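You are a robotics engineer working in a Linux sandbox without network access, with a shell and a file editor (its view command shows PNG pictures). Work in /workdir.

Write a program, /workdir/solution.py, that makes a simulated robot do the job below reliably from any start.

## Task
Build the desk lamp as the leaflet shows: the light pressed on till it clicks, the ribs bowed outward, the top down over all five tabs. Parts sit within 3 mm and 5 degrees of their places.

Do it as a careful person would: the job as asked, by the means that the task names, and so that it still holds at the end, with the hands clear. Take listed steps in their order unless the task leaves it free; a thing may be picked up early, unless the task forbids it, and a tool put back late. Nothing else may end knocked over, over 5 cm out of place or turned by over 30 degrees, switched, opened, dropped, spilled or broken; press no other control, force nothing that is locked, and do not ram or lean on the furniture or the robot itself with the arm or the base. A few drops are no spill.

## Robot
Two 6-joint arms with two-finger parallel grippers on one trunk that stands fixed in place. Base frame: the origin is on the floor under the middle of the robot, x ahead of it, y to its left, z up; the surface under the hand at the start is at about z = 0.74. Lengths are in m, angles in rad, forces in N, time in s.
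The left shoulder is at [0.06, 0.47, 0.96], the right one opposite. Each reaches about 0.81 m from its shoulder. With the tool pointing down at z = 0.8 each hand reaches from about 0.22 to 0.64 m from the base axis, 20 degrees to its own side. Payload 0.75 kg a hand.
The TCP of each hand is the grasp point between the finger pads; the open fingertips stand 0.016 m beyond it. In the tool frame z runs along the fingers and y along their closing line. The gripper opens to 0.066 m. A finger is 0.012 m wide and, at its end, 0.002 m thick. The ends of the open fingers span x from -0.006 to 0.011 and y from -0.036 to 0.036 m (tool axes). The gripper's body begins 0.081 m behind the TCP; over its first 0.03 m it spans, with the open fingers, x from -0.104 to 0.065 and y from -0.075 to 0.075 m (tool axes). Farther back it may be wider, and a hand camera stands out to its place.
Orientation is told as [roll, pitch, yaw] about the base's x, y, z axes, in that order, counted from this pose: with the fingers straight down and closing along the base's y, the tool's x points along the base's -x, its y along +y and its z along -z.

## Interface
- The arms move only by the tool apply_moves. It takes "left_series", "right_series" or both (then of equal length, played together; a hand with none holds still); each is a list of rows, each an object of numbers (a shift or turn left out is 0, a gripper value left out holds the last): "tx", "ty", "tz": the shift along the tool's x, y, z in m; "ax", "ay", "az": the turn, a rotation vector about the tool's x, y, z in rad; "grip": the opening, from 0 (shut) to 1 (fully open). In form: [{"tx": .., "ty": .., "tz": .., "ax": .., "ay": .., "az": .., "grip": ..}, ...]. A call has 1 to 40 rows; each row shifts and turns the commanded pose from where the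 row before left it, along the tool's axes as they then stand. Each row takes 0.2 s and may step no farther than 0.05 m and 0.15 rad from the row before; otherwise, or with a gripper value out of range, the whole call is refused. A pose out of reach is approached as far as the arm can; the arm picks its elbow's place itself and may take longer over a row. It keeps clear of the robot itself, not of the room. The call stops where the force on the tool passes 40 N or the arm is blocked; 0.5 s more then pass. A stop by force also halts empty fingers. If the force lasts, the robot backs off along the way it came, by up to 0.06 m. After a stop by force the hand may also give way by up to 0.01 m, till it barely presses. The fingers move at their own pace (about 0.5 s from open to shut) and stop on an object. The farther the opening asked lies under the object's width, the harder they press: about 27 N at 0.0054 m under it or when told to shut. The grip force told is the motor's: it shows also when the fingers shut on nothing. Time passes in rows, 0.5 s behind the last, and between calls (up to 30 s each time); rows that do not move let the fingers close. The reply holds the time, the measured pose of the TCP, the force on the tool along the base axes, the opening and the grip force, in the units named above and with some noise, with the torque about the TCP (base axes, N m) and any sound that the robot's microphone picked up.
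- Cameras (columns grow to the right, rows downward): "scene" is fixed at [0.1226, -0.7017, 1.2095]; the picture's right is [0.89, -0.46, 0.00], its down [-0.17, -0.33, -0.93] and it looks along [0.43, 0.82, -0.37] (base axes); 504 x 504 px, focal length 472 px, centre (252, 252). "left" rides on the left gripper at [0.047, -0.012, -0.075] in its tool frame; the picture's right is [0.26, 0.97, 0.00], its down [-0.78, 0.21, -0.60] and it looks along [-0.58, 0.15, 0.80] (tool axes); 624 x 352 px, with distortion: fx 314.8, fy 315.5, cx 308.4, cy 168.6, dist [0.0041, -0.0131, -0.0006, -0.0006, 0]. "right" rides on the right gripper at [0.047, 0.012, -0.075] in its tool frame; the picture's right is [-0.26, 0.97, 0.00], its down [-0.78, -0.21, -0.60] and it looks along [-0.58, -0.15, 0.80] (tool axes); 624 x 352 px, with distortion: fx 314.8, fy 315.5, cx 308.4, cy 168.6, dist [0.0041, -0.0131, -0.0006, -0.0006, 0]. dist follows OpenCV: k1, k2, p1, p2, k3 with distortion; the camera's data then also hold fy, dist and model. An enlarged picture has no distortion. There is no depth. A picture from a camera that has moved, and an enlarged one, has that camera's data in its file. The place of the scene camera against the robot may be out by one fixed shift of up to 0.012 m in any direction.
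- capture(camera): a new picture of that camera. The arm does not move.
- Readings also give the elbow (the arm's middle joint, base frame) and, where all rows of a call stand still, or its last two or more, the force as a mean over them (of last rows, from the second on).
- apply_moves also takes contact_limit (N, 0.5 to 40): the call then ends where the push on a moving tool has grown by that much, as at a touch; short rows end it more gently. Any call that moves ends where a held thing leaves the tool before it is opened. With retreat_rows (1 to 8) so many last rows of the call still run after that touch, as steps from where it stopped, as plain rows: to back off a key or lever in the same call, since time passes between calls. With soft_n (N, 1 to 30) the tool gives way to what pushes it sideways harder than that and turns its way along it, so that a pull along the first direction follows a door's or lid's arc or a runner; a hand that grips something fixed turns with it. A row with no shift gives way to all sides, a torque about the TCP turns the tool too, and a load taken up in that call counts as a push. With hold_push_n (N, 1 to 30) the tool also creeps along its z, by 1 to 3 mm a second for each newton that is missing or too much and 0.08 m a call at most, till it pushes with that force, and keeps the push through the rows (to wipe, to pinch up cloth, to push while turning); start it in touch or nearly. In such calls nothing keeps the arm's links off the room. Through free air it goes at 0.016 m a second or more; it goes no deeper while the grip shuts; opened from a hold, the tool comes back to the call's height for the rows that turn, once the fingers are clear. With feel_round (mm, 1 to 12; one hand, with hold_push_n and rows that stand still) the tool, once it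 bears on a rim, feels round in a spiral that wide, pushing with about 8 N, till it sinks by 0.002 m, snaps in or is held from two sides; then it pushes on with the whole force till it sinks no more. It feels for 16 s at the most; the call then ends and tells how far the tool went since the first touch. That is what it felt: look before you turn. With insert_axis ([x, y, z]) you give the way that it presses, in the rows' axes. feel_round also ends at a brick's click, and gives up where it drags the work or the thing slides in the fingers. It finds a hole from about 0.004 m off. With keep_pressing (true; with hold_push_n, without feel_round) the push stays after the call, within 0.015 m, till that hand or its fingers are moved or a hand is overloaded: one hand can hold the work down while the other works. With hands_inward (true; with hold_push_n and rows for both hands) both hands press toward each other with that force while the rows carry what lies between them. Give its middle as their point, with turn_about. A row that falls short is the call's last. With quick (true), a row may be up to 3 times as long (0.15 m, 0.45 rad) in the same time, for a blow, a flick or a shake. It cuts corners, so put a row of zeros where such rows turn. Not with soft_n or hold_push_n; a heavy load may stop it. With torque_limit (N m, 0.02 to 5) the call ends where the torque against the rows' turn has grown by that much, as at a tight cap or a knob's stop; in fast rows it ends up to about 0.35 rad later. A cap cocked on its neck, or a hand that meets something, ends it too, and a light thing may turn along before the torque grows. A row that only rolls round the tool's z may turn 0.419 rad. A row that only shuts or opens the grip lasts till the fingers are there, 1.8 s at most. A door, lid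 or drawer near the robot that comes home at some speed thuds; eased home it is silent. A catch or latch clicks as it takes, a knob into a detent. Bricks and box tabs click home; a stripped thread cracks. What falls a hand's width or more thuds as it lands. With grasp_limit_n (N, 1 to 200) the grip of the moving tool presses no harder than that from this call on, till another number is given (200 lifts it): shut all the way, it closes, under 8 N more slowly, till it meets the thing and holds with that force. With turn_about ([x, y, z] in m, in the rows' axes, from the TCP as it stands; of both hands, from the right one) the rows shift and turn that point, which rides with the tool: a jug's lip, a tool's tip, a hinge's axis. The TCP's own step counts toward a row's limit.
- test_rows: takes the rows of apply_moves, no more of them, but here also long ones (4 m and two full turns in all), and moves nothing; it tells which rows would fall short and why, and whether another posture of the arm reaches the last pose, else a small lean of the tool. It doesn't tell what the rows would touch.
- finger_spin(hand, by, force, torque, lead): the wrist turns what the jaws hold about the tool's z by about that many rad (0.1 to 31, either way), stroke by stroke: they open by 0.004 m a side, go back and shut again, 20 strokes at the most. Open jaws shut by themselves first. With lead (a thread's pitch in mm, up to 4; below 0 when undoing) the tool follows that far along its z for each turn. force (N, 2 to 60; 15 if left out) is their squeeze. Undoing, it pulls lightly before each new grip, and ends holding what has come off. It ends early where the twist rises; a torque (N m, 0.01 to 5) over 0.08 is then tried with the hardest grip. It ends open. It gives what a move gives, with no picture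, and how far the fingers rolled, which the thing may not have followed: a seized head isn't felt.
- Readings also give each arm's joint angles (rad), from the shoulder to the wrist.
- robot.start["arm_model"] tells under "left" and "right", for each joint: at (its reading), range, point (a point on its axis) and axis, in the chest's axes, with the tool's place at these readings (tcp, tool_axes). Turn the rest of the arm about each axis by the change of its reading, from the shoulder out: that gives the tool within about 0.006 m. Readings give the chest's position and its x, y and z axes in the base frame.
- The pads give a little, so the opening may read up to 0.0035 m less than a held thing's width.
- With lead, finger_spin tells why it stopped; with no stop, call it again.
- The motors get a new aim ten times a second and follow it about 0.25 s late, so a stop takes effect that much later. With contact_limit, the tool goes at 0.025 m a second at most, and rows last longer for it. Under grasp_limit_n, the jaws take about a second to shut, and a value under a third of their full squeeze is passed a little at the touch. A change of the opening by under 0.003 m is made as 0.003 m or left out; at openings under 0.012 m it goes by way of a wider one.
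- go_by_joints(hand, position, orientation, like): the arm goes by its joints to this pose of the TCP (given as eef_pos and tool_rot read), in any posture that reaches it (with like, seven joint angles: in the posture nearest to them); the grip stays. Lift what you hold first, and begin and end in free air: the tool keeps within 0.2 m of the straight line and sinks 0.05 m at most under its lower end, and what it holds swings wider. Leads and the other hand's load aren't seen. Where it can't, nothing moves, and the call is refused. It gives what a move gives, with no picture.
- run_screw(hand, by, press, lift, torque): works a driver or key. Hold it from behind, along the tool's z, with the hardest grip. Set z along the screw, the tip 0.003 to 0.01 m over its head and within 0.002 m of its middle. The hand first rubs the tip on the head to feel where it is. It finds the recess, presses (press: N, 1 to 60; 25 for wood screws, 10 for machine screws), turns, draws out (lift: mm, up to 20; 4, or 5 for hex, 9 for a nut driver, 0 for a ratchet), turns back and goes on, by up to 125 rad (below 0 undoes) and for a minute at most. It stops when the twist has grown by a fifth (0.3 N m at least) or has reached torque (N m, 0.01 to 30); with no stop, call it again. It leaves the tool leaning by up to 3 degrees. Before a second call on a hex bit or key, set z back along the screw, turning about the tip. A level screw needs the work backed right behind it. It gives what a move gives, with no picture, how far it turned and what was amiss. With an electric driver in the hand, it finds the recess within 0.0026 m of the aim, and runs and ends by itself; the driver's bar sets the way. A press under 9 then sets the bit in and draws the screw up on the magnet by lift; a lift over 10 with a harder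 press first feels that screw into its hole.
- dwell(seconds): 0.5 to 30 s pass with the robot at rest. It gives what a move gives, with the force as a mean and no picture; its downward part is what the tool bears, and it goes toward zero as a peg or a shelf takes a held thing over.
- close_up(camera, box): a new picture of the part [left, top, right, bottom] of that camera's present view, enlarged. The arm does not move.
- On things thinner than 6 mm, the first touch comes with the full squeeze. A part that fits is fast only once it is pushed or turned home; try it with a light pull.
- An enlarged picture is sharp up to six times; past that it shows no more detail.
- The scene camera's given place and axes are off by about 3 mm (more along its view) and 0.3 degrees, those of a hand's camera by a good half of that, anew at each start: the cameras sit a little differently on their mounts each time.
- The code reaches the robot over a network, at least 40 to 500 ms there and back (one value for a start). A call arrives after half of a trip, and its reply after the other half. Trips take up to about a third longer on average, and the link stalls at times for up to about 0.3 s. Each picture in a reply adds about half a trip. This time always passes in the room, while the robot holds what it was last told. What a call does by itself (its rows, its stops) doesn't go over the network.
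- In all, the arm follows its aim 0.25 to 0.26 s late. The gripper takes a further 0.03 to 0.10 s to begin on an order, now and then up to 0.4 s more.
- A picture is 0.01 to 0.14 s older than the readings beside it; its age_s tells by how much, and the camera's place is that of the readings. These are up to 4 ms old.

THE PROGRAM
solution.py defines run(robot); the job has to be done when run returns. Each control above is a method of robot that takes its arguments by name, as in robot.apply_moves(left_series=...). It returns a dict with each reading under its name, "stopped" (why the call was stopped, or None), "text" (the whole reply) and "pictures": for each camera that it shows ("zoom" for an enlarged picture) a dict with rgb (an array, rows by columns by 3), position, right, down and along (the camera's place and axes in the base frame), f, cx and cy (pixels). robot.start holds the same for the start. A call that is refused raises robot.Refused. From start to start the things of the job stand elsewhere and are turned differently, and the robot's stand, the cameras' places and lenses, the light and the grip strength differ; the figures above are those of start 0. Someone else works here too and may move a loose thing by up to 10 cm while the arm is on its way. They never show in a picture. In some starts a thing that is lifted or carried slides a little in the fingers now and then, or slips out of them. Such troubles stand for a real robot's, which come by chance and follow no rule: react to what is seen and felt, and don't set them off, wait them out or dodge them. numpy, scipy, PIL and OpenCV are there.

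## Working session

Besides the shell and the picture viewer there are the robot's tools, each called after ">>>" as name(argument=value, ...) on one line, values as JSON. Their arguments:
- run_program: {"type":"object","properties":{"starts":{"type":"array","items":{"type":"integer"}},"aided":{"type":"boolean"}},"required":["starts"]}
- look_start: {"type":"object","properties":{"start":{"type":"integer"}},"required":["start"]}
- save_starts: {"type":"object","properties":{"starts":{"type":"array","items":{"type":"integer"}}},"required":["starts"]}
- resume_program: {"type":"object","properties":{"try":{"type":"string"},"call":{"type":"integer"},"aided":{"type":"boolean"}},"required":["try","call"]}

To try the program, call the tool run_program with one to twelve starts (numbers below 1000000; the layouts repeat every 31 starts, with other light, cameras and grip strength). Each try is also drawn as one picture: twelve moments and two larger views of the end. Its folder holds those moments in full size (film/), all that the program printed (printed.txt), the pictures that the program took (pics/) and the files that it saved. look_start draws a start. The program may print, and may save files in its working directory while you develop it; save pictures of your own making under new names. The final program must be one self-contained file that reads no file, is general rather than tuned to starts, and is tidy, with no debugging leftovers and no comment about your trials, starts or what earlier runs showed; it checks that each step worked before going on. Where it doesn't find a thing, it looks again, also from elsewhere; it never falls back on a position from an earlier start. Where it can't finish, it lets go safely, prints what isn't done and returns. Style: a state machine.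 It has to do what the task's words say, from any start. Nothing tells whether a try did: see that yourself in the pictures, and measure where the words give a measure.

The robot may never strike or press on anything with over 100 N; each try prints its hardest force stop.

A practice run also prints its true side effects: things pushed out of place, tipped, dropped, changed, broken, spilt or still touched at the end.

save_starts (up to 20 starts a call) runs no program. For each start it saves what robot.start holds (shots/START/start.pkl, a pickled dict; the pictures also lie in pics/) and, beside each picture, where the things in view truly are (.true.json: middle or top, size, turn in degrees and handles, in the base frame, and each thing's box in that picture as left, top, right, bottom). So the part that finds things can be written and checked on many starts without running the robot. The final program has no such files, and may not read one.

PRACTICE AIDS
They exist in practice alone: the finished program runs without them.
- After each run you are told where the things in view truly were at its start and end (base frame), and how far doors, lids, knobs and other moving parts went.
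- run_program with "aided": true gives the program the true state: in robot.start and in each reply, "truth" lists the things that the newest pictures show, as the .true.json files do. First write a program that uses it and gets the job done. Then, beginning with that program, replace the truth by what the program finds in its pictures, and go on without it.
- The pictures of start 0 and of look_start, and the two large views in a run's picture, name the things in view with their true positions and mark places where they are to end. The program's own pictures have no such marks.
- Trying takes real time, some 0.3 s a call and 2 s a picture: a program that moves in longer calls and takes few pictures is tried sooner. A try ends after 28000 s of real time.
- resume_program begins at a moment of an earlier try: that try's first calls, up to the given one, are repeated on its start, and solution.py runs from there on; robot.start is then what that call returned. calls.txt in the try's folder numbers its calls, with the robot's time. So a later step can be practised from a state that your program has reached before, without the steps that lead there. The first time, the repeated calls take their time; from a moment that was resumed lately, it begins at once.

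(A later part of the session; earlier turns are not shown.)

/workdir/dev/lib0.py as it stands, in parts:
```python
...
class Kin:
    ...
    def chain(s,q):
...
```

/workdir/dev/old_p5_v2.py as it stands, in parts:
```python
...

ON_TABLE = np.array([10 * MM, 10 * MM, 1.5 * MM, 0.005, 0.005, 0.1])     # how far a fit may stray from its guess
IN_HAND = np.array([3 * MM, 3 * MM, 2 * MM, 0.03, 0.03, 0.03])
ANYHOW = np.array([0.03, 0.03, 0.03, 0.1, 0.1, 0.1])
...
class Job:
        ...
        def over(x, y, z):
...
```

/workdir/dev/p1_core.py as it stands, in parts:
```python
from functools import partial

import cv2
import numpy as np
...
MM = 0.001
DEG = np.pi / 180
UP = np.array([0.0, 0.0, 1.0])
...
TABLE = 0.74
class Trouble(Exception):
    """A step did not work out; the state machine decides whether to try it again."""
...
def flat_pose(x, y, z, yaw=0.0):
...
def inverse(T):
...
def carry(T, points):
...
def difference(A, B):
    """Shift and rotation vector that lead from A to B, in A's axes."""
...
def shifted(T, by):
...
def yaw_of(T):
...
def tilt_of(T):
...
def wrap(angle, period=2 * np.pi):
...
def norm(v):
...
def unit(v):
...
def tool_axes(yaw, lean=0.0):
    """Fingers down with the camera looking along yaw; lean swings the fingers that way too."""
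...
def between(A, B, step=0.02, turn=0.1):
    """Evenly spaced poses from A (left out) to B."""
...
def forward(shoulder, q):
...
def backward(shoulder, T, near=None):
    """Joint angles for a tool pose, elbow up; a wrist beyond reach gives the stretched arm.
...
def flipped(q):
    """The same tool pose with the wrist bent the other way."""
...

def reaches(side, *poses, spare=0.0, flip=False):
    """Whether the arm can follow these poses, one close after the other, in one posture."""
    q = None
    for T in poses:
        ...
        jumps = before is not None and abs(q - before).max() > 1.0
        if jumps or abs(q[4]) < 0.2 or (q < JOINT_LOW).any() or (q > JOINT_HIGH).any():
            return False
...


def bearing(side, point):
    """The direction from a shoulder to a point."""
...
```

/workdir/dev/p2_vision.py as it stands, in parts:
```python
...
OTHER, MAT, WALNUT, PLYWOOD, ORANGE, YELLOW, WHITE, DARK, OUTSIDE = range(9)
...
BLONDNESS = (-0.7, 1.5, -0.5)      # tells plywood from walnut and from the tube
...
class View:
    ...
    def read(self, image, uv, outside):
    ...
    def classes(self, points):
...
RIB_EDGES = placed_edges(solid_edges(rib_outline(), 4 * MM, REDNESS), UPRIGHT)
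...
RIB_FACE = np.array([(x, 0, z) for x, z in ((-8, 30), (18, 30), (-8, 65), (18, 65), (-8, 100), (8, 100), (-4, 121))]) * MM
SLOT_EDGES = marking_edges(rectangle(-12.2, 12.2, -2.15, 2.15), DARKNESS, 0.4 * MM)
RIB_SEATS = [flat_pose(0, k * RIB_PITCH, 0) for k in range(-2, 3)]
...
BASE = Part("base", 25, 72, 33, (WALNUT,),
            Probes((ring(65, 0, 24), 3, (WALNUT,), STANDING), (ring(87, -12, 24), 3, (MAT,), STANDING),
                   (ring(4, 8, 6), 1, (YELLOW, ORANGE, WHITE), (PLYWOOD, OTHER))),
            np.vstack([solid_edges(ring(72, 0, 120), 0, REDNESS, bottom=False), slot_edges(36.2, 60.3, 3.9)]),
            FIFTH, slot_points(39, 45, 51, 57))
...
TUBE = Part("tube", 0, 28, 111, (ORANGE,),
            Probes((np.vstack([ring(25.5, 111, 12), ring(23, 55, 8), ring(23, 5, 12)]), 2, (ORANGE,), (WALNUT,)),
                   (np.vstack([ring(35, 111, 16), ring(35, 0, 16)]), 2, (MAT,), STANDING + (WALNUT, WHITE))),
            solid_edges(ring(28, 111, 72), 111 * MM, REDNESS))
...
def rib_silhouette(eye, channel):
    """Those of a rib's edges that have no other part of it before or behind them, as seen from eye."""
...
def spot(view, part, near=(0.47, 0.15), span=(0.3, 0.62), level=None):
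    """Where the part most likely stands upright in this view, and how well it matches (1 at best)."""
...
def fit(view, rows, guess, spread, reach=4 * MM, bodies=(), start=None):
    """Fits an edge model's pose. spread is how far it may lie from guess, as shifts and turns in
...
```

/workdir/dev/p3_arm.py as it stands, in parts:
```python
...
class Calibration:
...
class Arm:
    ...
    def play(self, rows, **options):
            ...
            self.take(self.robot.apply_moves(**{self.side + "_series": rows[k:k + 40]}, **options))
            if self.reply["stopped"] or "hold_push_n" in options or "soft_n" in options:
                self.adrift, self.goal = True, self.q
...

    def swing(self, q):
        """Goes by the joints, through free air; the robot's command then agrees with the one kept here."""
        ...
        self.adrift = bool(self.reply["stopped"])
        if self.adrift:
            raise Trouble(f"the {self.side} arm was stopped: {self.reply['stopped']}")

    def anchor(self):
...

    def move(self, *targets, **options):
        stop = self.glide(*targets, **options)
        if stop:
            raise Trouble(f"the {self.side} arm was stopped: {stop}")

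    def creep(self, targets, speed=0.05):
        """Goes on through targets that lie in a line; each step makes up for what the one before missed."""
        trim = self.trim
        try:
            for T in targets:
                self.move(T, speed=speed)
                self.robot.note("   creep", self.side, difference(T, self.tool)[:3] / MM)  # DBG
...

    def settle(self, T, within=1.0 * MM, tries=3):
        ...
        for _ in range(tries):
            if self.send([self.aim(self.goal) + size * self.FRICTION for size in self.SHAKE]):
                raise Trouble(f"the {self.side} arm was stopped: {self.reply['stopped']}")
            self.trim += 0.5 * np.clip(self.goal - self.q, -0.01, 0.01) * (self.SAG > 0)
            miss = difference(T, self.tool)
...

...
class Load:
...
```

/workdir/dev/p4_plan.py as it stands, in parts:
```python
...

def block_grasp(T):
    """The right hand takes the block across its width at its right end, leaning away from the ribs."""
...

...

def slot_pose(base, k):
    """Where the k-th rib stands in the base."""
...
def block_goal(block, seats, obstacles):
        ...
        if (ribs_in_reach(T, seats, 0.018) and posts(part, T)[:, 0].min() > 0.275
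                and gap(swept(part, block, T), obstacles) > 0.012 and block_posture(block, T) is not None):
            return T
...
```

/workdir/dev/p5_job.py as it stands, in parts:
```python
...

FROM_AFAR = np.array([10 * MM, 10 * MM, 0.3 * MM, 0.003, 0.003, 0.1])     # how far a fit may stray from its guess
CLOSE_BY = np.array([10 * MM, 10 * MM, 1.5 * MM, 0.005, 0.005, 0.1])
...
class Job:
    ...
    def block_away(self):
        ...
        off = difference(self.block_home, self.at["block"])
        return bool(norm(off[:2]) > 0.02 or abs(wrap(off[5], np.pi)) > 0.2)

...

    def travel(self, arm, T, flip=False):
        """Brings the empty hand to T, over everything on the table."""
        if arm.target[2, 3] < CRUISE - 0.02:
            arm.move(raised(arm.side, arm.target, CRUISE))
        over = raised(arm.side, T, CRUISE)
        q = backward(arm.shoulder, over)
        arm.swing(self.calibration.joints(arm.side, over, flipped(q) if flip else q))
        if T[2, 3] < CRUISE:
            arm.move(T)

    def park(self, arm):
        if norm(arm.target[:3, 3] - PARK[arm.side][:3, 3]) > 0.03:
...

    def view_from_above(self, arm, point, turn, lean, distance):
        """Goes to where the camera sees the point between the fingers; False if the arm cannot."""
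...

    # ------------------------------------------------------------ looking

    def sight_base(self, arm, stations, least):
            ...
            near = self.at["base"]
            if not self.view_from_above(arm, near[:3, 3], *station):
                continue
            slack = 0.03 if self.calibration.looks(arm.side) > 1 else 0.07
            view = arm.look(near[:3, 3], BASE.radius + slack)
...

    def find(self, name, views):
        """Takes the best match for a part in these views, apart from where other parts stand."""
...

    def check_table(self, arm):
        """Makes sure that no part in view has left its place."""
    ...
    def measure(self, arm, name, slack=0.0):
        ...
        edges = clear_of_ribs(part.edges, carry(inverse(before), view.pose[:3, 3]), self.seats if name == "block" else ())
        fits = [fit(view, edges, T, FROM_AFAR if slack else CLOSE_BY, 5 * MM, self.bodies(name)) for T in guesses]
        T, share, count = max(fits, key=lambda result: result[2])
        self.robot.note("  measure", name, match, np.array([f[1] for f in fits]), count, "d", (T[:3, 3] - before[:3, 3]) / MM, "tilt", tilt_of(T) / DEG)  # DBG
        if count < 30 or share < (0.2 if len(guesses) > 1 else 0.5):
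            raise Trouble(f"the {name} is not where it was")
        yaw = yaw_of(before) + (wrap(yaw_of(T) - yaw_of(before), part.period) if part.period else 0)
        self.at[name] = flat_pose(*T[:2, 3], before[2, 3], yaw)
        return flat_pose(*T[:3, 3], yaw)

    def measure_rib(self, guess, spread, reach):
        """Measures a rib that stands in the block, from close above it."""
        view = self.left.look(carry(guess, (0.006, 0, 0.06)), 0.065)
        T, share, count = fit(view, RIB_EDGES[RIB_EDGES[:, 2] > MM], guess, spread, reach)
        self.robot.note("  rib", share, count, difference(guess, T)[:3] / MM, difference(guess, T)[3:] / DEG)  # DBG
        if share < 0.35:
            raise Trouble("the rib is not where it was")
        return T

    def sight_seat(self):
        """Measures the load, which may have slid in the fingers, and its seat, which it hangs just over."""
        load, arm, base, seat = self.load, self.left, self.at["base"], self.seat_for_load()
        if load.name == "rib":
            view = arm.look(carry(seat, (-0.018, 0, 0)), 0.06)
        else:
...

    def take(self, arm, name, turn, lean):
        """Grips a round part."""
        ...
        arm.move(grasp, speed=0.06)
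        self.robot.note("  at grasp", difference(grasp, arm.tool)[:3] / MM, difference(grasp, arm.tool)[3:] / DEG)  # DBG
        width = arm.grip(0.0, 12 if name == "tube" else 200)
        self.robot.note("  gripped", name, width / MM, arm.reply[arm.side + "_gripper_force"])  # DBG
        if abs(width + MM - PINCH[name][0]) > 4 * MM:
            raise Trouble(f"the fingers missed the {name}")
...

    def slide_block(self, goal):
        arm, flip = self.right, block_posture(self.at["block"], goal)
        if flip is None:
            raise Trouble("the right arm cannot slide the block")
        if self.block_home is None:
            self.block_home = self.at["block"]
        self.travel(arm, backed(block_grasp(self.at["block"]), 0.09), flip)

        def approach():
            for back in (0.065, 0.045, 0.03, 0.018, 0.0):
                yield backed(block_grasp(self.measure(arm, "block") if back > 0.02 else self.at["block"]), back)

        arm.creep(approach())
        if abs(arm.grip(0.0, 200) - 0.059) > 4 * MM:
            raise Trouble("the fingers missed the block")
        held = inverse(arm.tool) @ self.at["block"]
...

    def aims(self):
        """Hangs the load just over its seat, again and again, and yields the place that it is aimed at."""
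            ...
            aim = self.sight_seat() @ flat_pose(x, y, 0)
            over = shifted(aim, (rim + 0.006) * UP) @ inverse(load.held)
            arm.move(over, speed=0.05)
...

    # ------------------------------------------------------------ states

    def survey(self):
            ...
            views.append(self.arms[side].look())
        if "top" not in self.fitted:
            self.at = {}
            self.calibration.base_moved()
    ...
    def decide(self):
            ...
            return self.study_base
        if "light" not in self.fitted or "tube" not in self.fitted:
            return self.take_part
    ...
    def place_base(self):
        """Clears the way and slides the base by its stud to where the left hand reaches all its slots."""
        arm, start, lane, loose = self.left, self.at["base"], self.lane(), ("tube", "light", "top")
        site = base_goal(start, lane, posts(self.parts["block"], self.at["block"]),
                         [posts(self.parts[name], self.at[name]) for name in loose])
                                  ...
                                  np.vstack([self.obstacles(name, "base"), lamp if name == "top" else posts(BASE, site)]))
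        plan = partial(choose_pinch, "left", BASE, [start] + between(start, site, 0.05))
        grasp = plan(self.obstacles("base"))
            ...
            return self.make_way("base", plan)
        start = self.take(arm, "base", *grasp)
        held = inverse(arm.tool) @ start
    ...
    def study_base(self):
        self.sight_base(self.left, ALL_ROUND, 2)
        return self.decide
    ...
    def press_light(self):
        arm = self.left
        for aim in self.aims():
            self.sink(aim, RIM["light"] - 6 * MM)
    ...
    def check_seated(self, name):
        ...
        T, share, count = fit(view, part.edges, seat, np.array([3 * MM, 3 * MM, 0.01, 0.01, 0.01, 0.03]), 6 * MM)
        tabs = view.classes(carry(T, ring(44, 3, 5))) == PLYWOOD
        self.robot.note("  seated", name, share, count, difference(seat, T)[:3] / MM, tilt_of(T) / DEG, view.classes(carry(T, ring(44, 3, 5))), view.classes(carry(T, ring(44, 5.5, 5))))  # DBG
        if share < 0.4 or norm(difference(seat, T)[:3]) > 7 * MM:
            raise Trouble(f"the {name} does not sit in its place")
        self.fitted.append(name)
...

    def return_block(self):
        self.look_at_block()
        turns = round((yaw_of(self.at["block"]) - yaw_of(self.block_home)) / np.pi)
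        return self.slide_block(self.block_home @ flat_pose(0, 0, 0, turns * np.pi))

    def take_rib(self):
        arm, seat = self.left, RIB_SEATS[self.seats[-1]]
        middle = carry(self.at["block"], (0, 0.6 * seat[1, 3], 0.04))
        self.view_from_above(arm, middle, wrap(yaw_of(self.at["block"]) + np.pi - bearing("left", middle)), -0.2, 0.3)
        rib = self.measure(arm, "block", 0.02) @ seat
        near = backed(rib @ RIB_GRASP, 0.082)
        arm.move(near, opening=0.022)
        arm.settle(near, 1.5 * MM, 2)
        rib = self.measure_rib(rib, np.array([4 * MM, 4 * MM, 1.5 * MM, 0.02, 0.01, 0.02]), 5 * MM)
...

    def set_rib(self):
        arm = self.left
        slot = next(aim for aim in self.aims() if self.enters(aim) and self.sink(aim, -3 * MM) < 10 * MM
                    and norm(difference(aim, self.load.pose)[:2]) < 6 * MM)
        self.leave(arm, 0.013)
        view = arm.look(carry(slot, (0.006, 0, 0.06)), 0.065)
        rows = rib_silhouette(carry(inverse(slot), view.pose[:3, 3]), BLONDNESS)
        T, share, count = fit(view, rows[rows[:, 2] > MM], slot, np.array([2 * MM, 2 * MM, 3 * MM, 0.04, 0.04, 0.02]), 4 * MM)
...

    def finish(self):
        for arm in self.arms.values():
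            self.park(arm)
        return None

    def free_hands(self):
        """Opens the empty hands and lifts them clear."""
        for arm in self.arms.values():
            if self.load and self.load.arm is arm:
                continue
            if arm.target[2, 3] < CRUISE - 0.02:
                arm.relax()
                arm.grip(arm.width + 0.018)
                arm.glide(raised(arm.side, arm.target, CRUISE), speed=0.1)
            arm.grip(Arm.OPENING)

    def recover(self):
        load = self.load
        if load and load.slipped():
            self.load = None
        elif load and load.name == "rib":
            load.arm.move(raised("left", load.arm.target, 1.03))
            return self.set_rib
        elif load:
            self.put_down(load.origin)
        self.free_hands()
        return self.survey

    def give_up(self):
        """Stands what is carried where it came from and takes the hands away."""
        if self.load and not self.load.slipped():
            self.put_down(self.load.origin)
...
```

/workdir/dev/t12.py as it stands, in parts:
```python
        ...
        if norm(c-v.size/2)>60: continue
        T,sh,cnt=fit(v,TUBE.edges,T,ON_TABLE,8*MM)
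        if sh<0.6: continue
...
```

```bash
cd /workdir/dev; cat > ed.py <<'E'
class Ed:
    def __init__(s,f): s.f=f; s.s=open(f).read()
    def rep(s,a,b):
        assert s.s.count(a)>=1,('missing',a); s.s=s.s.replace(a,b)
    def cut(s,a,b,new):
        assert s.s.count(a)==1,('count',s.s.count(a),a)
        i=s.s.index(a); j=s.s.index(b,i) if b else len(s.s); s.s=s.s[:i]+new+s.s[j:]
    def save(s): open(s.f,'w').write(s.s)
E
python3 - <<'E'
from ed import Ed
e=Ed('p1_core.py')
e.cut('def reaches(','    q = None','''def reaches(side, *poses, spare=0.0, flip=False, bend=0.2):
    """Whether the arm can follow these poses, one close after the other, with its wrist bent one way."""
''')
e.rep("abs(q[4]) < 0.2","abs(q[4]) < bend")
e.save()
e=Ed('p3_arm.py')
e.cut('            if self.reply["stopped"] or "hold_push_n"','        return None','''            stop = self.reply["stopped"] or ("out of reach" if "out of reach" in self.reply["text"] else None)
            if stop:
                self.adrift, self.goal = True, self.q
                self.command = forward(self.shoulder, self.aim(self.q))
                return stop
''')
e.rep('''            if self.send([self.aim(self.goal) + size * self.FRICTION for size in self.SHAKE]):
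                raise Trouble(f"the {self.side} arm was stopped: {self.reply['stopped']}")
''','''            self.insist(self.send([self.aim(self.goal) + size * self.FRICTION for size in self.SHAKE]))
''')
e.rep('''        if self.adrift:
            raise Trouble(f"the {self.side} arm was stopped: {self.reply['stopped']}")
''','''        self.insist(self.reply["stopped"])
''')
e.cut('    def move(self','    def creep','''    def move(self, *targets, **options):
        self.insist(self.glide(*targets, **options))

    def go(self, T):
        """Moves through free air: straight, or by the joints where the wrist would have to whirl."""
        if abs(self.way([T], 0.1)[:, 4]).min() > 0.12:
            self.move(T)
        else:
            self.swing(self.calibration.joints(self.side, T, self.goal))

''')
e.rep('''    def swing(self, q):''','''    def insist(self, stop):
        if stop:
            raise Trouble(f"the {self.side} arm fell short: {stop}")

    def swing(self, q):''')
e.save()
e=Ed('p4_plan.py')
e.cut('def block_grasp(','def slot_pose','''def block_grasp(T, lean):
    """The right hand takes the block across its width at its right end, leaning away from the ribs."""
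    along = T[:3, 1] * np.sign(T[1, 1])
    R = tool_axes(np.arctan2(along[1], along[0]), lean)
    return pose(R, T[:3, 3] - 0.097 * along - 0.010 * UP - R @ TIP)


def block_posture(A, B, bends=(0.35, 0.2, 0.13)):
    """The right hand's lean, and whether its wrist is flipped, to slide the block from A to B with the
    wrist well bent; None if the arm cannot do it."""
    for bend, lean, flip in product(bends, (0.8, 0.93, 0.67), (False, True)):
        first, last = block_grasp(A, lean), block_grasp(B, lean)
        stops = [backed(first, 0.09), first, last, backed(last, 0.09)]
        if reaches("right", stops[0], *(T for pair in zip(stops, stops[1:]) for T in between(*pair)), flip=flip, bend=bend):
            return lean, flip
    return None


''')
e.rep("and block_posture(block, T) is not None)","and block_posture(block, T, (0.22,)))")
e.save()
e=Ed('p1_core.py'); e.rep("from functools import partial\n","from functools import partial\nfrom itertools import product\n"); e.save()

e=Ed('p5_job.py')
e.cut("FROM_AFAR =","IN_HAND","ON_TABLE = np.array([10 * MM, 10 * MM, 1.5 * MM, 0.005, 0.005, 0.1])     # how far a fit may stray from its guess\n")
e.rep("FROM_AFAR if slack else CLOSE_BY","ON_TABLE")
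e.rep('''        if count < 30 or share < (0.2 if len(guesses) > 1 else 0.5):
            raise Trouble(f"the {name} is not where it was")
''','''        if count < 30 or share < (0.2 if len(guesses) > 1 else 0.5):
            if len(guesses) == 1:
                raise Trouble(f"the {name} is not where it was")
            T = spotted
''')
e.cut("    def travel(self","    def park",'''    def travel(self, arm, T, flip=False):
        """Brings the empty hand to T, over everything on the table."""
        if arm.target[2, 3] < CRUISE - 0.02:
            arm.go(raised(arm.side, arm.target, CRUISE))
        q = backward(arm.shoulder, T)
        arm.swing(self.calibration.joints(arm.side, raised(arm.side, T, CRUISE), flipped(q) if flip else q))
        if T[2, 3] < CRUISE:
            arm.go(T)

''')
e.cut("    def view_from_above(self","    # ------------------------------------------------------------ looking",'''    def station(self, arm, point, turn, lean, distance):
        """A pose from which the camera sees the point between the fingers; None if the arm has none."""
        mount = self.calibration.mounts[arm.side]
        for more, farther in product(np.arange(0, 1.1, 0.1), (0.0, 0.03, 0.06, 0.1)):
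            R = tool_axes(bearing(arm.side, point) + turn, lean + more)
            sight = (distance + farther) * mount[:3, :3] @ unit(np.array([0, -0.15, 1]))
            T = pose(R, point - R @ (sight + mount[:3, 3]))
            if reaches(arm.side, T) and T[2, 3] > 0.935 and 0.2 < T[0, 3] < 0.6:
                return T
        return None

    def view_from_above(self, arm, point, turn, lean, distance):
        """Goes to where the camera sees the point, turned as nearly as may be that far from the arm's own direction."""
        for angle in (turn, 0.7 * turn, 0.35 * turn, 0.0, 0.5, -0.5):
            T = self.station(arm, point, angle, lean, distance)
            if T is not None:
                self.park(self.right if arm is self.left else self.left)
                return self.travel(arm, T)
        raise Trouble(f"the {arm.side} camera cannot get a view of its work")

''')
e.rep('''            if not self.view_from_above(arm, near[:3, 3], *station):
                continue
''','''            if self.station(arm, near[:3, 3], *station) is None:
                continue
            self.view_from_above(arm, near[:3, 3], *station)
''')
e.cut("    def find(self","    def check_table",'''    def find(self, part, views, last=None, level=None):
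        """The best match for a part in these views, apart from where other parts stand. Where there
        is no good one, a hand looks again, at the part's last place and at the likeliest ones."""
        def matches(pictures):
            for view in pictures:
                view.pose = self.calibration.camera(view.side, view.q)
                T, match = spot(view, part, level=level)
                if T is not None and gap(posts(part, T), self.obstacles()) > -0.02:
                    yield match, T

        def closer_looks(places):
            for point in places:
                arm = self.left if point[1] > -0.05 else self.right
                if self.station(arm, point, 0, -0.2, 0.4) is not None:
                    self.view_from_above(arm, point, 0, -0.2, 0.4)
                    yield arm.look()

        ranked = sorted(matches(views), key=lambda found: -found[0])
        places = [T[:3, 3] for T in [last] + [T for _, T in ranked[:2]] if T is not None]
        for match, T in chain(ranked[:1], matches(closer_looks(places))):
            self.robot.note("  spotted", part.name, match, T[:3, 3] / MM)  # DBG
            if match > LEAST_MATCH[part.name]:
                return T
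        raise Trouble(f"the {part.name} is not to be seen")

    def find_base(self, views, last):
        """Finds the base, and has both cameras learn from it if they have not yet."""
        T = self.find(BASE, [view for view in views if view.side == "left"], last)
        if last is None or norm(T[:3, 3] - last[:3, 3]) > 0.02:
            self.calibration.base_moved()
        self.at["base"] = last if self.calibration.looks("left", here=True) else T
        if self.calibration.looks("left") > 2:
            self.sight_base(self.left, STATIONS["left"][:2], 1)
        else:
            self.sight_base(self.left, STATIONS["left"], 2)
        if not self.calibration.looks("right"):
            self.sight_base(self.right, STATIONS["right"], 1)

    def find_lamp(self, views, last):
        """Finds the base by its tube, once the ribs hide much of it."""
        T = self.find(TUBE, views, last, BASE.level)
        self.view_from_above(self.left, T[:3, 3] + 0.03 * UP, 0, -0.3, 0.3)
        view = self.left.look(T[:3, 3] + 0.03 * UP, 0.1)
        T, match = spot(view, TUBE, T[:2, 3], (0.03, 0.03), BASE.level)
        if match < LEAST_MATCH["tube"]:
            raise Trouble("the lamp is not where it was")
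        self.at["base"] = flat_pose(*T[:3, 3], yaw_of(last))
        T, share, count = fit(view, BASE.edges, self.at["base"], ON_TABLE, 4 * MM, self.bodies())
        self.robot.note("  lamp", match, share, count, difference(last, T) * 1000)  # DBG
        moved = norm(T[:2, 3] - last[:2, 3]) > (4 * MM if share > 0.5 else 10 * MM)
        self.at["base"] = flat_pose(*T[:2, 3], BASE.level, yaw_of(T)) if moved else last

''')
e.cut("    def measure_rib(self","    def sight_seat",'''    def measure_rib(self, guess, spread, reach):
        """Measures a rib that stands in the block, from close above it, where it shows against the mat."""
        view = self.left.look(carry(guess, (0.006, 0, 0.06)), 0.065)
        behind = self.bodies("block") + [carry(self.at["base"], BASE.hull)]
        T, share, count = fit(view, RIB_EDGES[RIB_EDGES[:, 2] > MM], guess, spread, reach, behind)
        seen = view.classes(carry(guess, RIB_FACE))
        self.robot.note("  rib", share, count, difference(guess, T)[:3] / MM, difference(guess, T)[3:] / DEG, seen)  # DBG
        if share > 0.4 and count > 15:
            return T
        if not (view.classes(carry(guess, RIB_TAB_TOP)) == PLYWOOD).any():
            raise Trouble("the rib is not where it was")
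        return guess

''')
e.cut("    def sight_seat(self",'        if load.name == "rib":\n            return self.sight_rib','''    def sight_seat(self, seat):
        """Measures the load, which may have slid in the fingers, and its seat, which it hangs just over."""
        load, arm, base = self.load, self.left, self.at["base"]
        if load.name == "rib":
            view = arm.look(carry(seat, (-0.018, 0, 0)), 0.06)
        else:
            view = arm.look(carry(load.pose, self.parts[load.name].middle), 0.08)
        if load.name != "top" and seat is not load.origin:
            spread = np.array([5 * MM, 5 * MM, 2 * MM, 0.01, 0.01, 0.03])
            seen, share, count = fit(view, BASE.edges, base, spread, 3 * MM, self.bodies() + [carry(load.pose, load.hull)])
            self.robot.note("  base here", share, count, difference(base, seen) * 1000)  # DBG
            if share < 0.4:
                raise Trouble("the base is not where it was")
            if share > 0.6 and count > 30:
                seat = seen @ inverse(base) @ seat
''')
e.cut("    def take(self","        self.robot.note(\"  at grasp\"",'''    def take(self, arm, name, turn, lean, by=None):
        """Grips a round part, or the base by the part that stands in its middle."""
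        handle = self.parts[by or name]
        self.view_from_above(arm, carry(self.at[name], self.parts[name].middle), turn, max(lean - 0.3, -0.2), 0.27)
        self.check_table(arm)
        grasp = pinch(arm.side, handle, self.measure(arm, name, 0.025), turn, lean)
        near = backed(grasp, TABLE + handle.height - handle.level - PINCH[handle.name][1] + 0.012)
        self.travel(arm, backed(near, 0.04))
        arm.move(near, opening=opening_for(handle))
        arm.settle(near, 1.5 * MM, 2)
        grasp = pinch(arm.side, handle, self.measure(arm, name), turn, lean)
        arm.move(grasp, speed=0.06)
''')
e.rep('12 if name == "tube" else 200','12 if handle is TUBE else 200')
e.rep("abs(width + MM - PINCH[name][0])","abs(width + MM - PINCH[handle.name][0])")
e.rep('''            if block_posture(block, goal) is not None and \\
                    plan(''','''            if block_posture(block, goal) and plan(''')
e.cut("    def slide_block(self","        arm.creep(approach())",'''    def slide_block(self, goal):
        arm, posture = self.right, block_posture(self.at["block"], goal)
        if posture is None:
            raise Trouble("the right arm cannot slide the block")
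        if self.block_home is None:
            self.block_home = self.at["block"]
        lean, flip = posture
        self.robot.note("  posture", lean, flip)  # DBG
        self.travel(arm, backed(block_grasp(self.at["block"], lean), 0.09), flip)

        def approach():
            for back in (0.065, 0.045, 0.03, 0.018, 0.0):
                yield backed(block_grasp(self.measure(arm, "block") if back > 0.02 else self.at["block"], lean), back)

''')
e.cut("    def aims(self","            over = shifted(aim",'''    def aims(self, seat):
        """Hangs the load just over its seat, again and again, and yields the place that it is aimed at."""
        load, arm, rim = self.load, self.left, RIM[self.load.name]
        aim, aside = seat, (0.008, -0.005) if load.name == "rib" else (0.0, 0.0)
        self.bring(seat @ flat_pose(aside[0], 0, rim + 0.022))
        for x, y in TAPS:
            arm.move(aim @ flat_pose(0, aside[1], rim + 0.011) @ inverse(load.held), speed=0.05)
            load.check()
            aim = self.sight_seat(seat) @ flat_pose(x, y, 0)
''')
e.rep("in self.aims():","in self.aims(self.seat_for_load()):")
e.rep('''    # ------------------------------------------------------------ states
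''','''    def stand_rib(self, slot):
        """Stands the carried rib in a slot, lets go and makes sure that it stays."""
        slot = next(aim for aim in self.aims(slot) if self.enters(aim) and self.sink(aim, -3 * MM) < 10 * MM
                    and norm(difference(aim, self.load.pose)[:2]) < 6 * MM)
        self.leave(self.left, 0.013)
        view = self.left.look(carry(slot, (0.006, 0, 0.06)), 0.065)
        rows = rib_silhouette(carry(inverse(slot), view.pose[:3, 3]), BLONDNESS)
        T, share, count = fit(view, rows[rows[:, 2] > MM], slot, np.array([2 * MM, 2 * MM, 3 * MM, 0.04, 0.04, 0.02]), 4 * MM)
        self.robot.note("  stands", share, count, difference(slot, T)[:3] / MM, difference(slot, T)[3:] / DEG)  # DBG
        if share < 0.45:
            raise Trouble("the rib does not stand in its slot")

    # ------------------------------------------------------------ states
''')
e.cut('''        if "top" not in self.fitted:
            self.at = {}''','''        if "light" not in self.fitted or''','''        last, self.at = self.at, {}
        try:
            if "top" in self.fitted:
                self.at["base"] = last["base"]
            else:
                (self.find_lamp if self.ribs else self.find_base)(views, last.get("base"))
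            for name in ("block", "light", "tube", "top"):
                if name not in self.fitted:
                    self.at[name] = self.find(self.parts[name], views, last.get(name))
        finally:
            self.at = {**last, **self.at}
        return self.decide

    def decide(self):
        base = self.at["base"]
        if not self.ribs:
            well_placed = slots_in_reach(base) if self.fitted else \\
                slots_in_reach(base, 0.015) and gap(posts(BASE, base), self.lane()) > 0.015
            if not well_placed:
                return self.place_base
            if self.calibration.looks("left", here=True) < 3:
                return self.study_base
''')
e.rep("self.sight_base(self.left, ALL_ROUND, 2)","self.sight_base(self.left, ALL_ROUND, 2)")
e.rep('''slides the base by its stud to''','''slides the base to''')
e.rep('''        arm, start, lane, loose = self.left, self.at["base"], self.lane(), ("tube", "light", "top")
''','''        arm, start, lane = self.left, self.at["base"], self.lane()
        loose, handle = [name for name in ("tube", "light", "top") if name in self.at], (["base"] + self.fitted)[-1]
''')
e.rep('''partial(choose_pinch, "left", BASE, [start]''','''partial(choose_pinch, "left", self.parts[handle], [start]''')
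e.rep('''self.take(arm, "base", *grasp)''','''self.take(arm, "base", *grasp, by=handle)''')
e.cut("        tabs = view.classes","            raise Trouble(f\"the {name} does not sit",'''        off = difference(seat, T)
        self.robot.note("  seated", name, share, count, off[:3] / MM, tilt_of(T) / DEG)  # DBG
        if share < 0.35 or norm(off[:2]) > 5 * MM or off[2] > 5 * MM:
''')
e.cut("    def return_block(self","    def take_rib",'''    def return_block(self):
        """Slides the block back to its place, or as near to it as the right arm can."""
        self.look_at_block()
        block, home = self.at["block"], self.block_home
        home = home @ flat_pose(0, 0, 0, round((yaw_of(block) - yaw_of(home)) / np.pi) * np.pi)
        for short, turn in product((0.0, 0.015), (0.0, 0.15, -0.15)):
            goal = shifted(home, short * unit(block[:3, 3] - home[:3, 3])) @ flat_pose(0, 0, 0, turn)
            if block_posture(block, goal) and gap(swept(self.parts["block"], block, goal), self.obstacles("block")) > -0.005:
                return self.slide_block(goal)
        return self.finish

''')
e.rep("norm(off[:2]) > 0.02 or abs(wrap(off[5], np.pi)) > 0.2","norm(off[:2]) > 0.035 or abs(wrap(off[5], np.pi)) > 0.3")
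e.rep('''        arm.move(near, opening=0.022)
''','''        self.travel(arm, backed(near, 0.03))
        arm.move(near, opening=0.022)
''')
e.cut("    def set_rib(self","    def finish",'''    def set_rib(self):
        slot = self.free_slot()
        self.stand_rib(slot)
        self.ribs.append(yaw_of(slot))
        return self.decide

''')
e.cut("    def free_hands(self",None,'''    def free_hands(self):
        """Puts what is carried back where it came from, opens the hands and lifts them clear."""
        load = self.load
        if load and load.slipped():
            self.load = None
        elif load and load.name == "rib":
            self.stand_rib(load.origin)
            self.set_seats(self.seats + [len(self.seats)])
        elif load:
            self.put_down(load.origin)
        for arm in self.arms.values():
            if arm.target[2, 3] < CRUISE - 0.02:
                arm.relax()
                arm.grip(arm.width + 0.018)
                arm.glide(backed(arm.target, 0.04), speed=0.1)
                arm.go(raised(arm.side, arm.target, CRUISE))
            arm.grip(Arm.OPENING)

    def recover(self):
        self.free_hands()
        return self.survey

    def give_up(self):
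        self.free_hands()
        return None
''')
e.save()
e=Ed('p1_core.py'); e.rep("from itertools import product","from itertools import chain, product"); e.save()
e=Ed('p2_vision.py'); e.rep("SLOT_EDGES =","RIB_TAB_TOP = np.array([(x, y, 127.5) for x in (-7, -4, -1) for y in (-2, 0, 2)]) * MM\nSLOT_EDGES ="); e.save()
E
python3 -c "import p5_job"; cat t9.py
```

```text
"""dry run of the planning on all layouts, with noise"""
import sys; sys.path.insert(0,'/workdir/dev')
from p5_job import *
import pickle,time
np.set_printoptions(suppress=True,linewidth=200,precision=2)
L=pickle.load(open('/workdir/dev/layouts.pkl','rb'))
N={'base':'lamp base','top':'lamp top','light':'puck light','tube':'shade tube','block':'slotted block'}
class R:
    cfg={}; Refused=KeyError
    def note(s,*a): pass
    def checkpoint(s,*a): pass
class A:
    def __init__(s,side): s.side=side; s.tool=np.eye(4); s.width=0
    def move(s,T,**k): s.tool=T
class C:
    def looks(s,*a,**k): return 5
    def base_moved(s): pass
class Dry(Job):
    def __init__(s,th,rng,noise,moved=None):
        s.robot=R(); s.arms={k:A(k) for k in SHOULDER}; s.left,s.right=s.arms.values(); s.calibration=C()
        s.seats=list(range(5)); s.ribs=[]; s.parts={"base": BASE, "light": PUCK, "tube": TUBE, "top": TOP, "block": block_with(s.seats)}
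        s.fitted=[]; s.load=None; s.block_home=None; s.troubles=0; s.out=[]; s.rng=rng; s.noise=noise
        s.at={n:flat_pose(*(th[N[n]]['centre'][:2]+rng.normal(0,noise,2)),p.level,np.radians(th[N[n]]['yaw']-90)) for n,p in s.parts.items()}
        if moved:
            for _ in range(100):
                a=rng.uniform(0,7); T=shifted(s.at[moved],rng.uniform(0.05,0.1)*np.array([np.cos(a),np.sin(a),0]))
                if gap(posts(s.parts[moved],T),s.obstacles(moved))>0.01 and 0.25<T[0,3]-s.parts[moved].radius and T[0,3]+s.parts[moved].radius<0.70: s.at[moved]=T; break
            s.out.append(f'{moved}@{s.at[moved][:2,3]}')
    def jig(s,T): return T@flat_pose(*s.rng.normal(0,s.noise,2),0,s.rng.normal(0,s.noise*8))
    def take(s,arm,name,turn,lean): s.out.append(f'{name}:{arm.side[0]}({turn},{lean})'); arm.tool=s.at[name]; return s.at[name]
    def leave(s,*a): s.load=None
    def put_down(s,place): s.at[s.load.name]=s.jig(place); s.out[-1]+='>'; s.load=None
    def study_base(s): s.at['base']=s.jig(s.at['base']); return s.decide
    def press_light(s): s.fitted.append(s.load.name); s.out.pop(); return s.decide
    set_tube=set_top=press_light
    def look_at_block(s): return s.at['block']
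    def slide_block(s,goal):
        if block_posture(s.at['block'],goal) is None: raise Trouble('posture')
        s.block_home=s.at['block'] if s.block_home is None else s.block_home
        s.at['block']=s.jig(goal); s.out.append('K'); return s.decide
    def take_rib(s): s.set_seats(s.seats[:-1]); s.ribs.append(yaw_of(s.free_slot())); return s.decide
    def inspect(s): return None
if __name__=='__main__':
    noise=float(sys.argv[1]); moved=sys.argv[2] if len(sys.argv)>2 and sys.argv[2]!='-' else None; seed=int(sys.argv[3]) if len(sys.argv)>3 else 0
    for k,th in L.items():
        if 'slotted block' not in th: continue
        t0=time.time(); j=None
        try:
            j=Dry(th,np.random.default_rng(k+100*seed),noise,moved); st=j.decide; n=0
            while st is not None and n<60: st=st(); n+=1
            if n>=60: j.out=j.out[:8]+['LOOP']
        except Trouble as e:
            if j is None: print(k,'FAIL',e); continue
            j.out.append(f'FAIL {e}')
        print(k,*j.out,'%.1f'%(time.time()-t0))
```

```bash
cd /workdir/dev; wc -l p*.py t9.py harness.py; cat p1_core.py; cat t9.py
```

```text
  194 p1_core.py
  369 p2_vision.py
  287 p3_arm.py
  184 p4_plan.py
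  668 p5_job.py
   55 t9.py
   73 harness.py
 1830 total
from functools import partial
from itertools import chain, product

import cv2
import numpy as np
from scipy import ndimage
from scipy.optimize import least_squares
from scipy.spatial.transform import Rotation

MM = 0.001
DEG = np.pi / 180
UP = np.array([0.0, 0.0, 1.0])
DOWNWARD = np.diag([-1.0, 1.0, -1.0])
TABLE = 0.74


class Trouble(Exception):
    """A step did not work out; the state machine decides whether to try it again."""


# ---------------------------------------------------------------- poses

def rot(vector):
    return cv2.Rodrigues(np.asarray(vector, float))[0]


def rot_x(a):
    c, s = np.cos(a), np.sin(a)
    return np.array([[1, 0, 0], [0, c, -s], [0, s, c]])


def rot_y(a):
    c, s = np.cos(a), np.sin(a)
    return np.array([[c, 0, s], [0, 1, 0], [-s, 0, c]])


def rot_z(a):
    c, s = np.cos(a), np.sin(a)
    return np.array([[c, -s, 0], [s, c, 0], [0, 0, 1]])


def rotvec(R):
    axis = np.array([R[2, 1] - R[1, 2], R[0, 2] - R[2, 0], R[1, 0] - R[0, 1]]) / 2
    cosine, sine = (np.trace(R) - 1) / 2, np.sqrt(axis @ axis)
    if cosine < -0.9:
        return Rotation.from_matrix(R).as_rotvec()
    return axis * (np.arctan2(sine, cosine) / sine if sine > 1e-9 else 1.0)


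def pose(R=None, p=(0, 0, 0)):
    T = np.eye(4)
    if R is not None:
        T[:3, :3] = R
    T[:3, 3] = p
    return T


def flat_pose(x, y, z, yaw=0.0):
    return pose(rot_z(yaw), (x, y, z))


def inverse(T):
    return pose(T[:3, :3].T, -T[:3, :3].T @ T[:3, 3])


def carry(T, points):
    return np.asarray(points, float) @ T[:3, :3].T + T[:3, 3]


def motion(x):
    """The pose for a shift x[:3] and a rotation vector x[3:]."""
    return pose(rot(x[3:]), x[:3])


def difference(A, B):
    """Shift and rotation vector that lead from A to B, in A's axes."""
    D = inverse(A) @ B
    return np.r_[D[:3, 3], rotvec(D[:3, :3])]


def shifted(T, by):
    return pose(T[:3, :3], T[:3, 3] + by)


def yaw_of(T):
    return np.arctan2(T[1, 0], T[0, 0])


def tilt_of(T):
    return np.arccos(np.clip(abs(T[2, 2]), 0, 1))


def wrap(angle, period=2 * np.pi):
    return (angle + period / 2) % period - period / 2


def norm(v):
    return np.linalg.norm(v, axis=-1)


def unit(v):
    return v / np.maximum(norm(v), 1e-12)[..., None]


def tool_axes(yaw, lean=0.0):
    """Fingers down with the camera looking along yaw; lean swings the fingers that way too."""
    return rot_z(yaw) @ rot_y(-lean) @ DOWNWARD


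def between(A, B, step=0.02, turn=0.1):
    """Evenly spaced poses from A (left out) to B."""
    v, d = rotvec(A[:3, :3].T @ B[:3, :3]), B[:3, 3] - A[:3, 3]
    n = max(1, int(np.ceil(max(norm(d) / step, norm(v) / turn))))
    return [pose(A[:3, :3] @ rot(v * k / n), A[:3, 3] + d * k / n) for k in range(1, n + 1)]


def camera_pose(data):
    u, _, v = np.linalg.svd(np.c_[data["right"], data["down"], data["along"]])
    return pose(u @ v, data["position"])


# ---------------------------------------------------------------- arm geometry

SHOULDER = {"left": np.array([0.06, 0.47, 0.96]), "right": np.array([0.06, -0.47, 0.96])}
JOINT_SIGNS = {"left": np.array([-1, 1, 1, -1, 1, -1]), "right": np.ones(6)}
UPPER_ARM = np.array([0.06, 0.0, 0.3])
FOREARM, HAND = 0.3, 0.2
WRIST_REACH = 0.595
JOINT_LOW = np.array([-3.0, -1.75, 0.1, -2.97, -1.75, -2.97])
JOINT_HIGH = np.array([3.0, 1.18, 3.0, 2.97, 2.14, 2.97])


def forward(shoulder, q):
    upper = rot_z(q[0]) @ rot_y(q[1])
    fore = upper @ rot_y(q[2])
    hand = fore @ rot_z(q[3]) @ rot_y(q[4]) @ rot_z(q[5])
    return pose(hand, shoulder + upper @ UPPER_ARM + fore[:, 2] * FOREARM + hand[:, 2] * HAND)


def backward(shoulder, T, near=None):
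    """Joint angles for a tool pose, elbow up; a wrist beyond reach gives the stretched arm.
    The wrist is bent downward, or else the way that comes nearer to the given angles."""
    w = T[:3, 3] - T[:3, 2] * HAND - shoulder
    length, kink = norm(UPPER_ARM), np.arctan2(UPPER_ARM[0], UPPER_ARM[2])
    bend = np.arccos(np.clip((w @ w - length ** 2 - FOREARM ** 2) / (2 * length * FOREARM), -1, 1))
    rise = np.arctan2(FOREARM * np.sin(bend), length + FOREARM * np.cos(bend))
    q = [np.arctan2(w[1], w[0]), np.arctan2(np.hypot(w[0], w[1]), w[2]) - rise - kink, bend + kink]
    R = (rot_z(q[0]) @ rot_y(q[1] + q[2])).T @ T[:3, :3]
    q = np.array(q + [np.arctan2(R[1, 2], R[0, 2]), np.arccos(np.clip(R[2, 2], -1, 1)), np.arctan2(R[2, 1], -R[2, 0])])
    return flipped(q) if near is not None and np.cos(q[3] - near[3]) < 0 else q


def jacobian(shoulder, q, point):
    """How a point that rides with the tool shifts and turns for each joint's turn."""
    upper = rot_z(q[0]) @ rot_y(q[1])
    fore = upper @ rot_y(q[2])
    wrist = fore @ rot_z(q[3])
    axes = np.array([UP, upper[:, 1], upper[:, 1], fore[:, 2], wrist[:, 1], (wrist @ rot_y(q[4]))[:, 2]])
    elbow = shoulder + upper @ UPPER_ARM
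    places = np.array([shoulder] * 2 + [elbow] + [elbow + fore[:, 2] * FOREARM] * 3)
    return np.c_[np.cross(axes, point - places), axes].T


def flipped(q):
    """The same tool pose with the wrist bent the other way."""
    return np.r_[q[:3], wrap(q[3] + np.pi), -q[4], wrap(q[5] + np.pi)]


def levers(q):
    """How far the weight beyond shoulder, elbow and wrist hangs out, as a measure of their load."""
    upper = UPPER_ARM[0] * np.cos(q[1]) + UPPER_ARM[2] * np.sin(q[1])
    fore = FOREARM * np.sin(q[1] + q[2])
    hand = 0.4 * HAND * (np.sin(q[1] + q[2]) * np.cos(q[4]) + np.cos(q[1] + q[2]) * np.sin(q[4]) * np.cos(q[3]))
    return np.array([0.0, upper + 0.7 * (fore + hand), fore + hand, 0.0, hand, 0.0])


def reaches(side, *poses, spare=0.0, flip=False, bend=0.2):
    """Whether the arm can follow these poses, one close after the other, with its wrist bent one way."""
    q = None
    for T in poses:
        if norm(T[:3, 3] - T[:3, 2] * HAND - SHOULDER[side]) > WRIST_REACH - spare:
            return False
        before, q = q, backward(SHOULDER[side], T, q)
        if before is None and flip:
            q = flipped(q)
        jumps = before is not None and abs(q - before).max() > 1.0
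        if jumps or abs(q[4]) < bend or (q < JOINT_LOW).any() or (q > JOINT_HIGH).any():
            return False
    return True


def bearing(side, point):
    """The direction from a shoulder to a point."""
    return np.arctan2(point[1] - SHOULDER[side][1], point[0] - SHOULDER[side][0])
"""dry run of the planning on all layouts, with noise"""
import sys; sys.path.insert(0,'/workdir/dev')
from p5_job import *
import pickle,time
np.set_printoptions(suppress=True,linewidth=200,precision=2)
L=pickle.load(open('/workdir/dev/layouts.pkl','rb'))
N={'base':'lamp base','top':'lamp top','light':'puck light','tube':'shade tube','block':'slotted block'}
class R:
    cfg={}; Refused=KeyError
    def note(s,*a): pass
    def checkpoint(s,*a): pass
class A:
    def __init__(s,side): s.side=side; s.tool=np.eye(4); s.width=0
    def move(s,T,**k): s.tool=T
class C:
    def looks(s,*a,**k): return 5
    def base_moved(s): pass
class Dry(Job):
    def __init__(s,th,rng,noise,moved=None):
        s.robot=R(); s.arms={k:A(k) for k in SHOULDER}; s.left,s.right=s.arms.values(); s.calibration=C()
        s.seats=list(range(5)); s.ribs=[]; s.parts={"base": BASE, "light": PUCK, "tube": TUBE, "top": TOP, "block": block_with(s.seats)}
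        s.fitted=[]; s.load=None; s.block_home=None; s.troubles=0; s.out=[]; s.rng=rng; s.noise=noise
        s.at={n:flat_pose(*(th[N[n]]['centre'][:2]+rng.normal(0,noise,2)),p.level,np.radians(th[N[n]]['yaw']-90)) for n,p in s.parts.items()}
        if moved:
            for _ in range(100):
                a=rng.uniform(0,7); T=shifted(s.at[moved],rng.uniform(0.05,0.1)*np.array([np.cos(a),np.sin(a),0]))
                if gap(posts(s.parts[moved],T),s.obstacles(moved))>0.01 and 0.25<T[0,3]-s.parts[moved].radius and T[0,3]+s.parts[moved].radius<0.70: s.at[moved]=T; break
            s.out.append(f'{moved}@{s.at[moved][:2,3]}')
    def jig(s,T): return T@flat_pose(*s.rng.normal(0,s.noise,2),0,s.rng.normal(0,s.noise*8))
    def take(s,arm,name,turn,lean): s.out.append(f'{name}:{arm.side[0]}({turn},{lean})'); arm.tool=s.at[name]; return s.at[name]
    def leave(s,*a): s.load=None
    def put_down(s,place): s.at[s.load.name]=s.jig(place); s.out[-1]+='>'; s.load=None
    def study_base(s): s.at['base']=s.jig(s.at['base']); return s.decide
    def press_light(s): s.fitted.append(s.load.name); s.out.pop(); return s.decide
    set_tube=set_top=press_light
    def look_at_block(s): return s.at['block']
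    def slide_block(s,goal):
        if block_posture(s.at['block'],goal) is None: raise Trouble('posture')
        s.block_home=s.at['block'] if s.block_home is None else s.block_home
        s.at['block']=s.jig(goal); s.out.append('K'); return s.decide
    def take_rib(s): s.set_seats(s.seats[:-1]); s.ribs.append(yaw_of(s.free_slot())); return s.decide
    def inspect(s): return None
if __name__=='__main__':
    noise=float(sys.argv[1]); moved=sys.argv[2] if len(sys.argv)>2 and sys.argv[2]!='-' else None; seed=int(sys.argv[3]) if len(sys.argv)>3 else 0
    for k,th in L.items():
        if 'slotted block' not in th: continue
        t0=time.time(); j=None
        try:
            j=Dry(th,np.random.default_rng(k+100*seed),noise,moved); st=j.decide; n=0
            while st is not None and n<60: st=st(); n+=1
            if n>=60: j.out=j.out[:8]+['LOOP']
        except Trouble as e:
            if j is None: print(k,'FAIL',e); continue
            j.out.append(f'FAIL {e}')
        print(k,*j.out,'%.1f'%(time.time()-t0))
```

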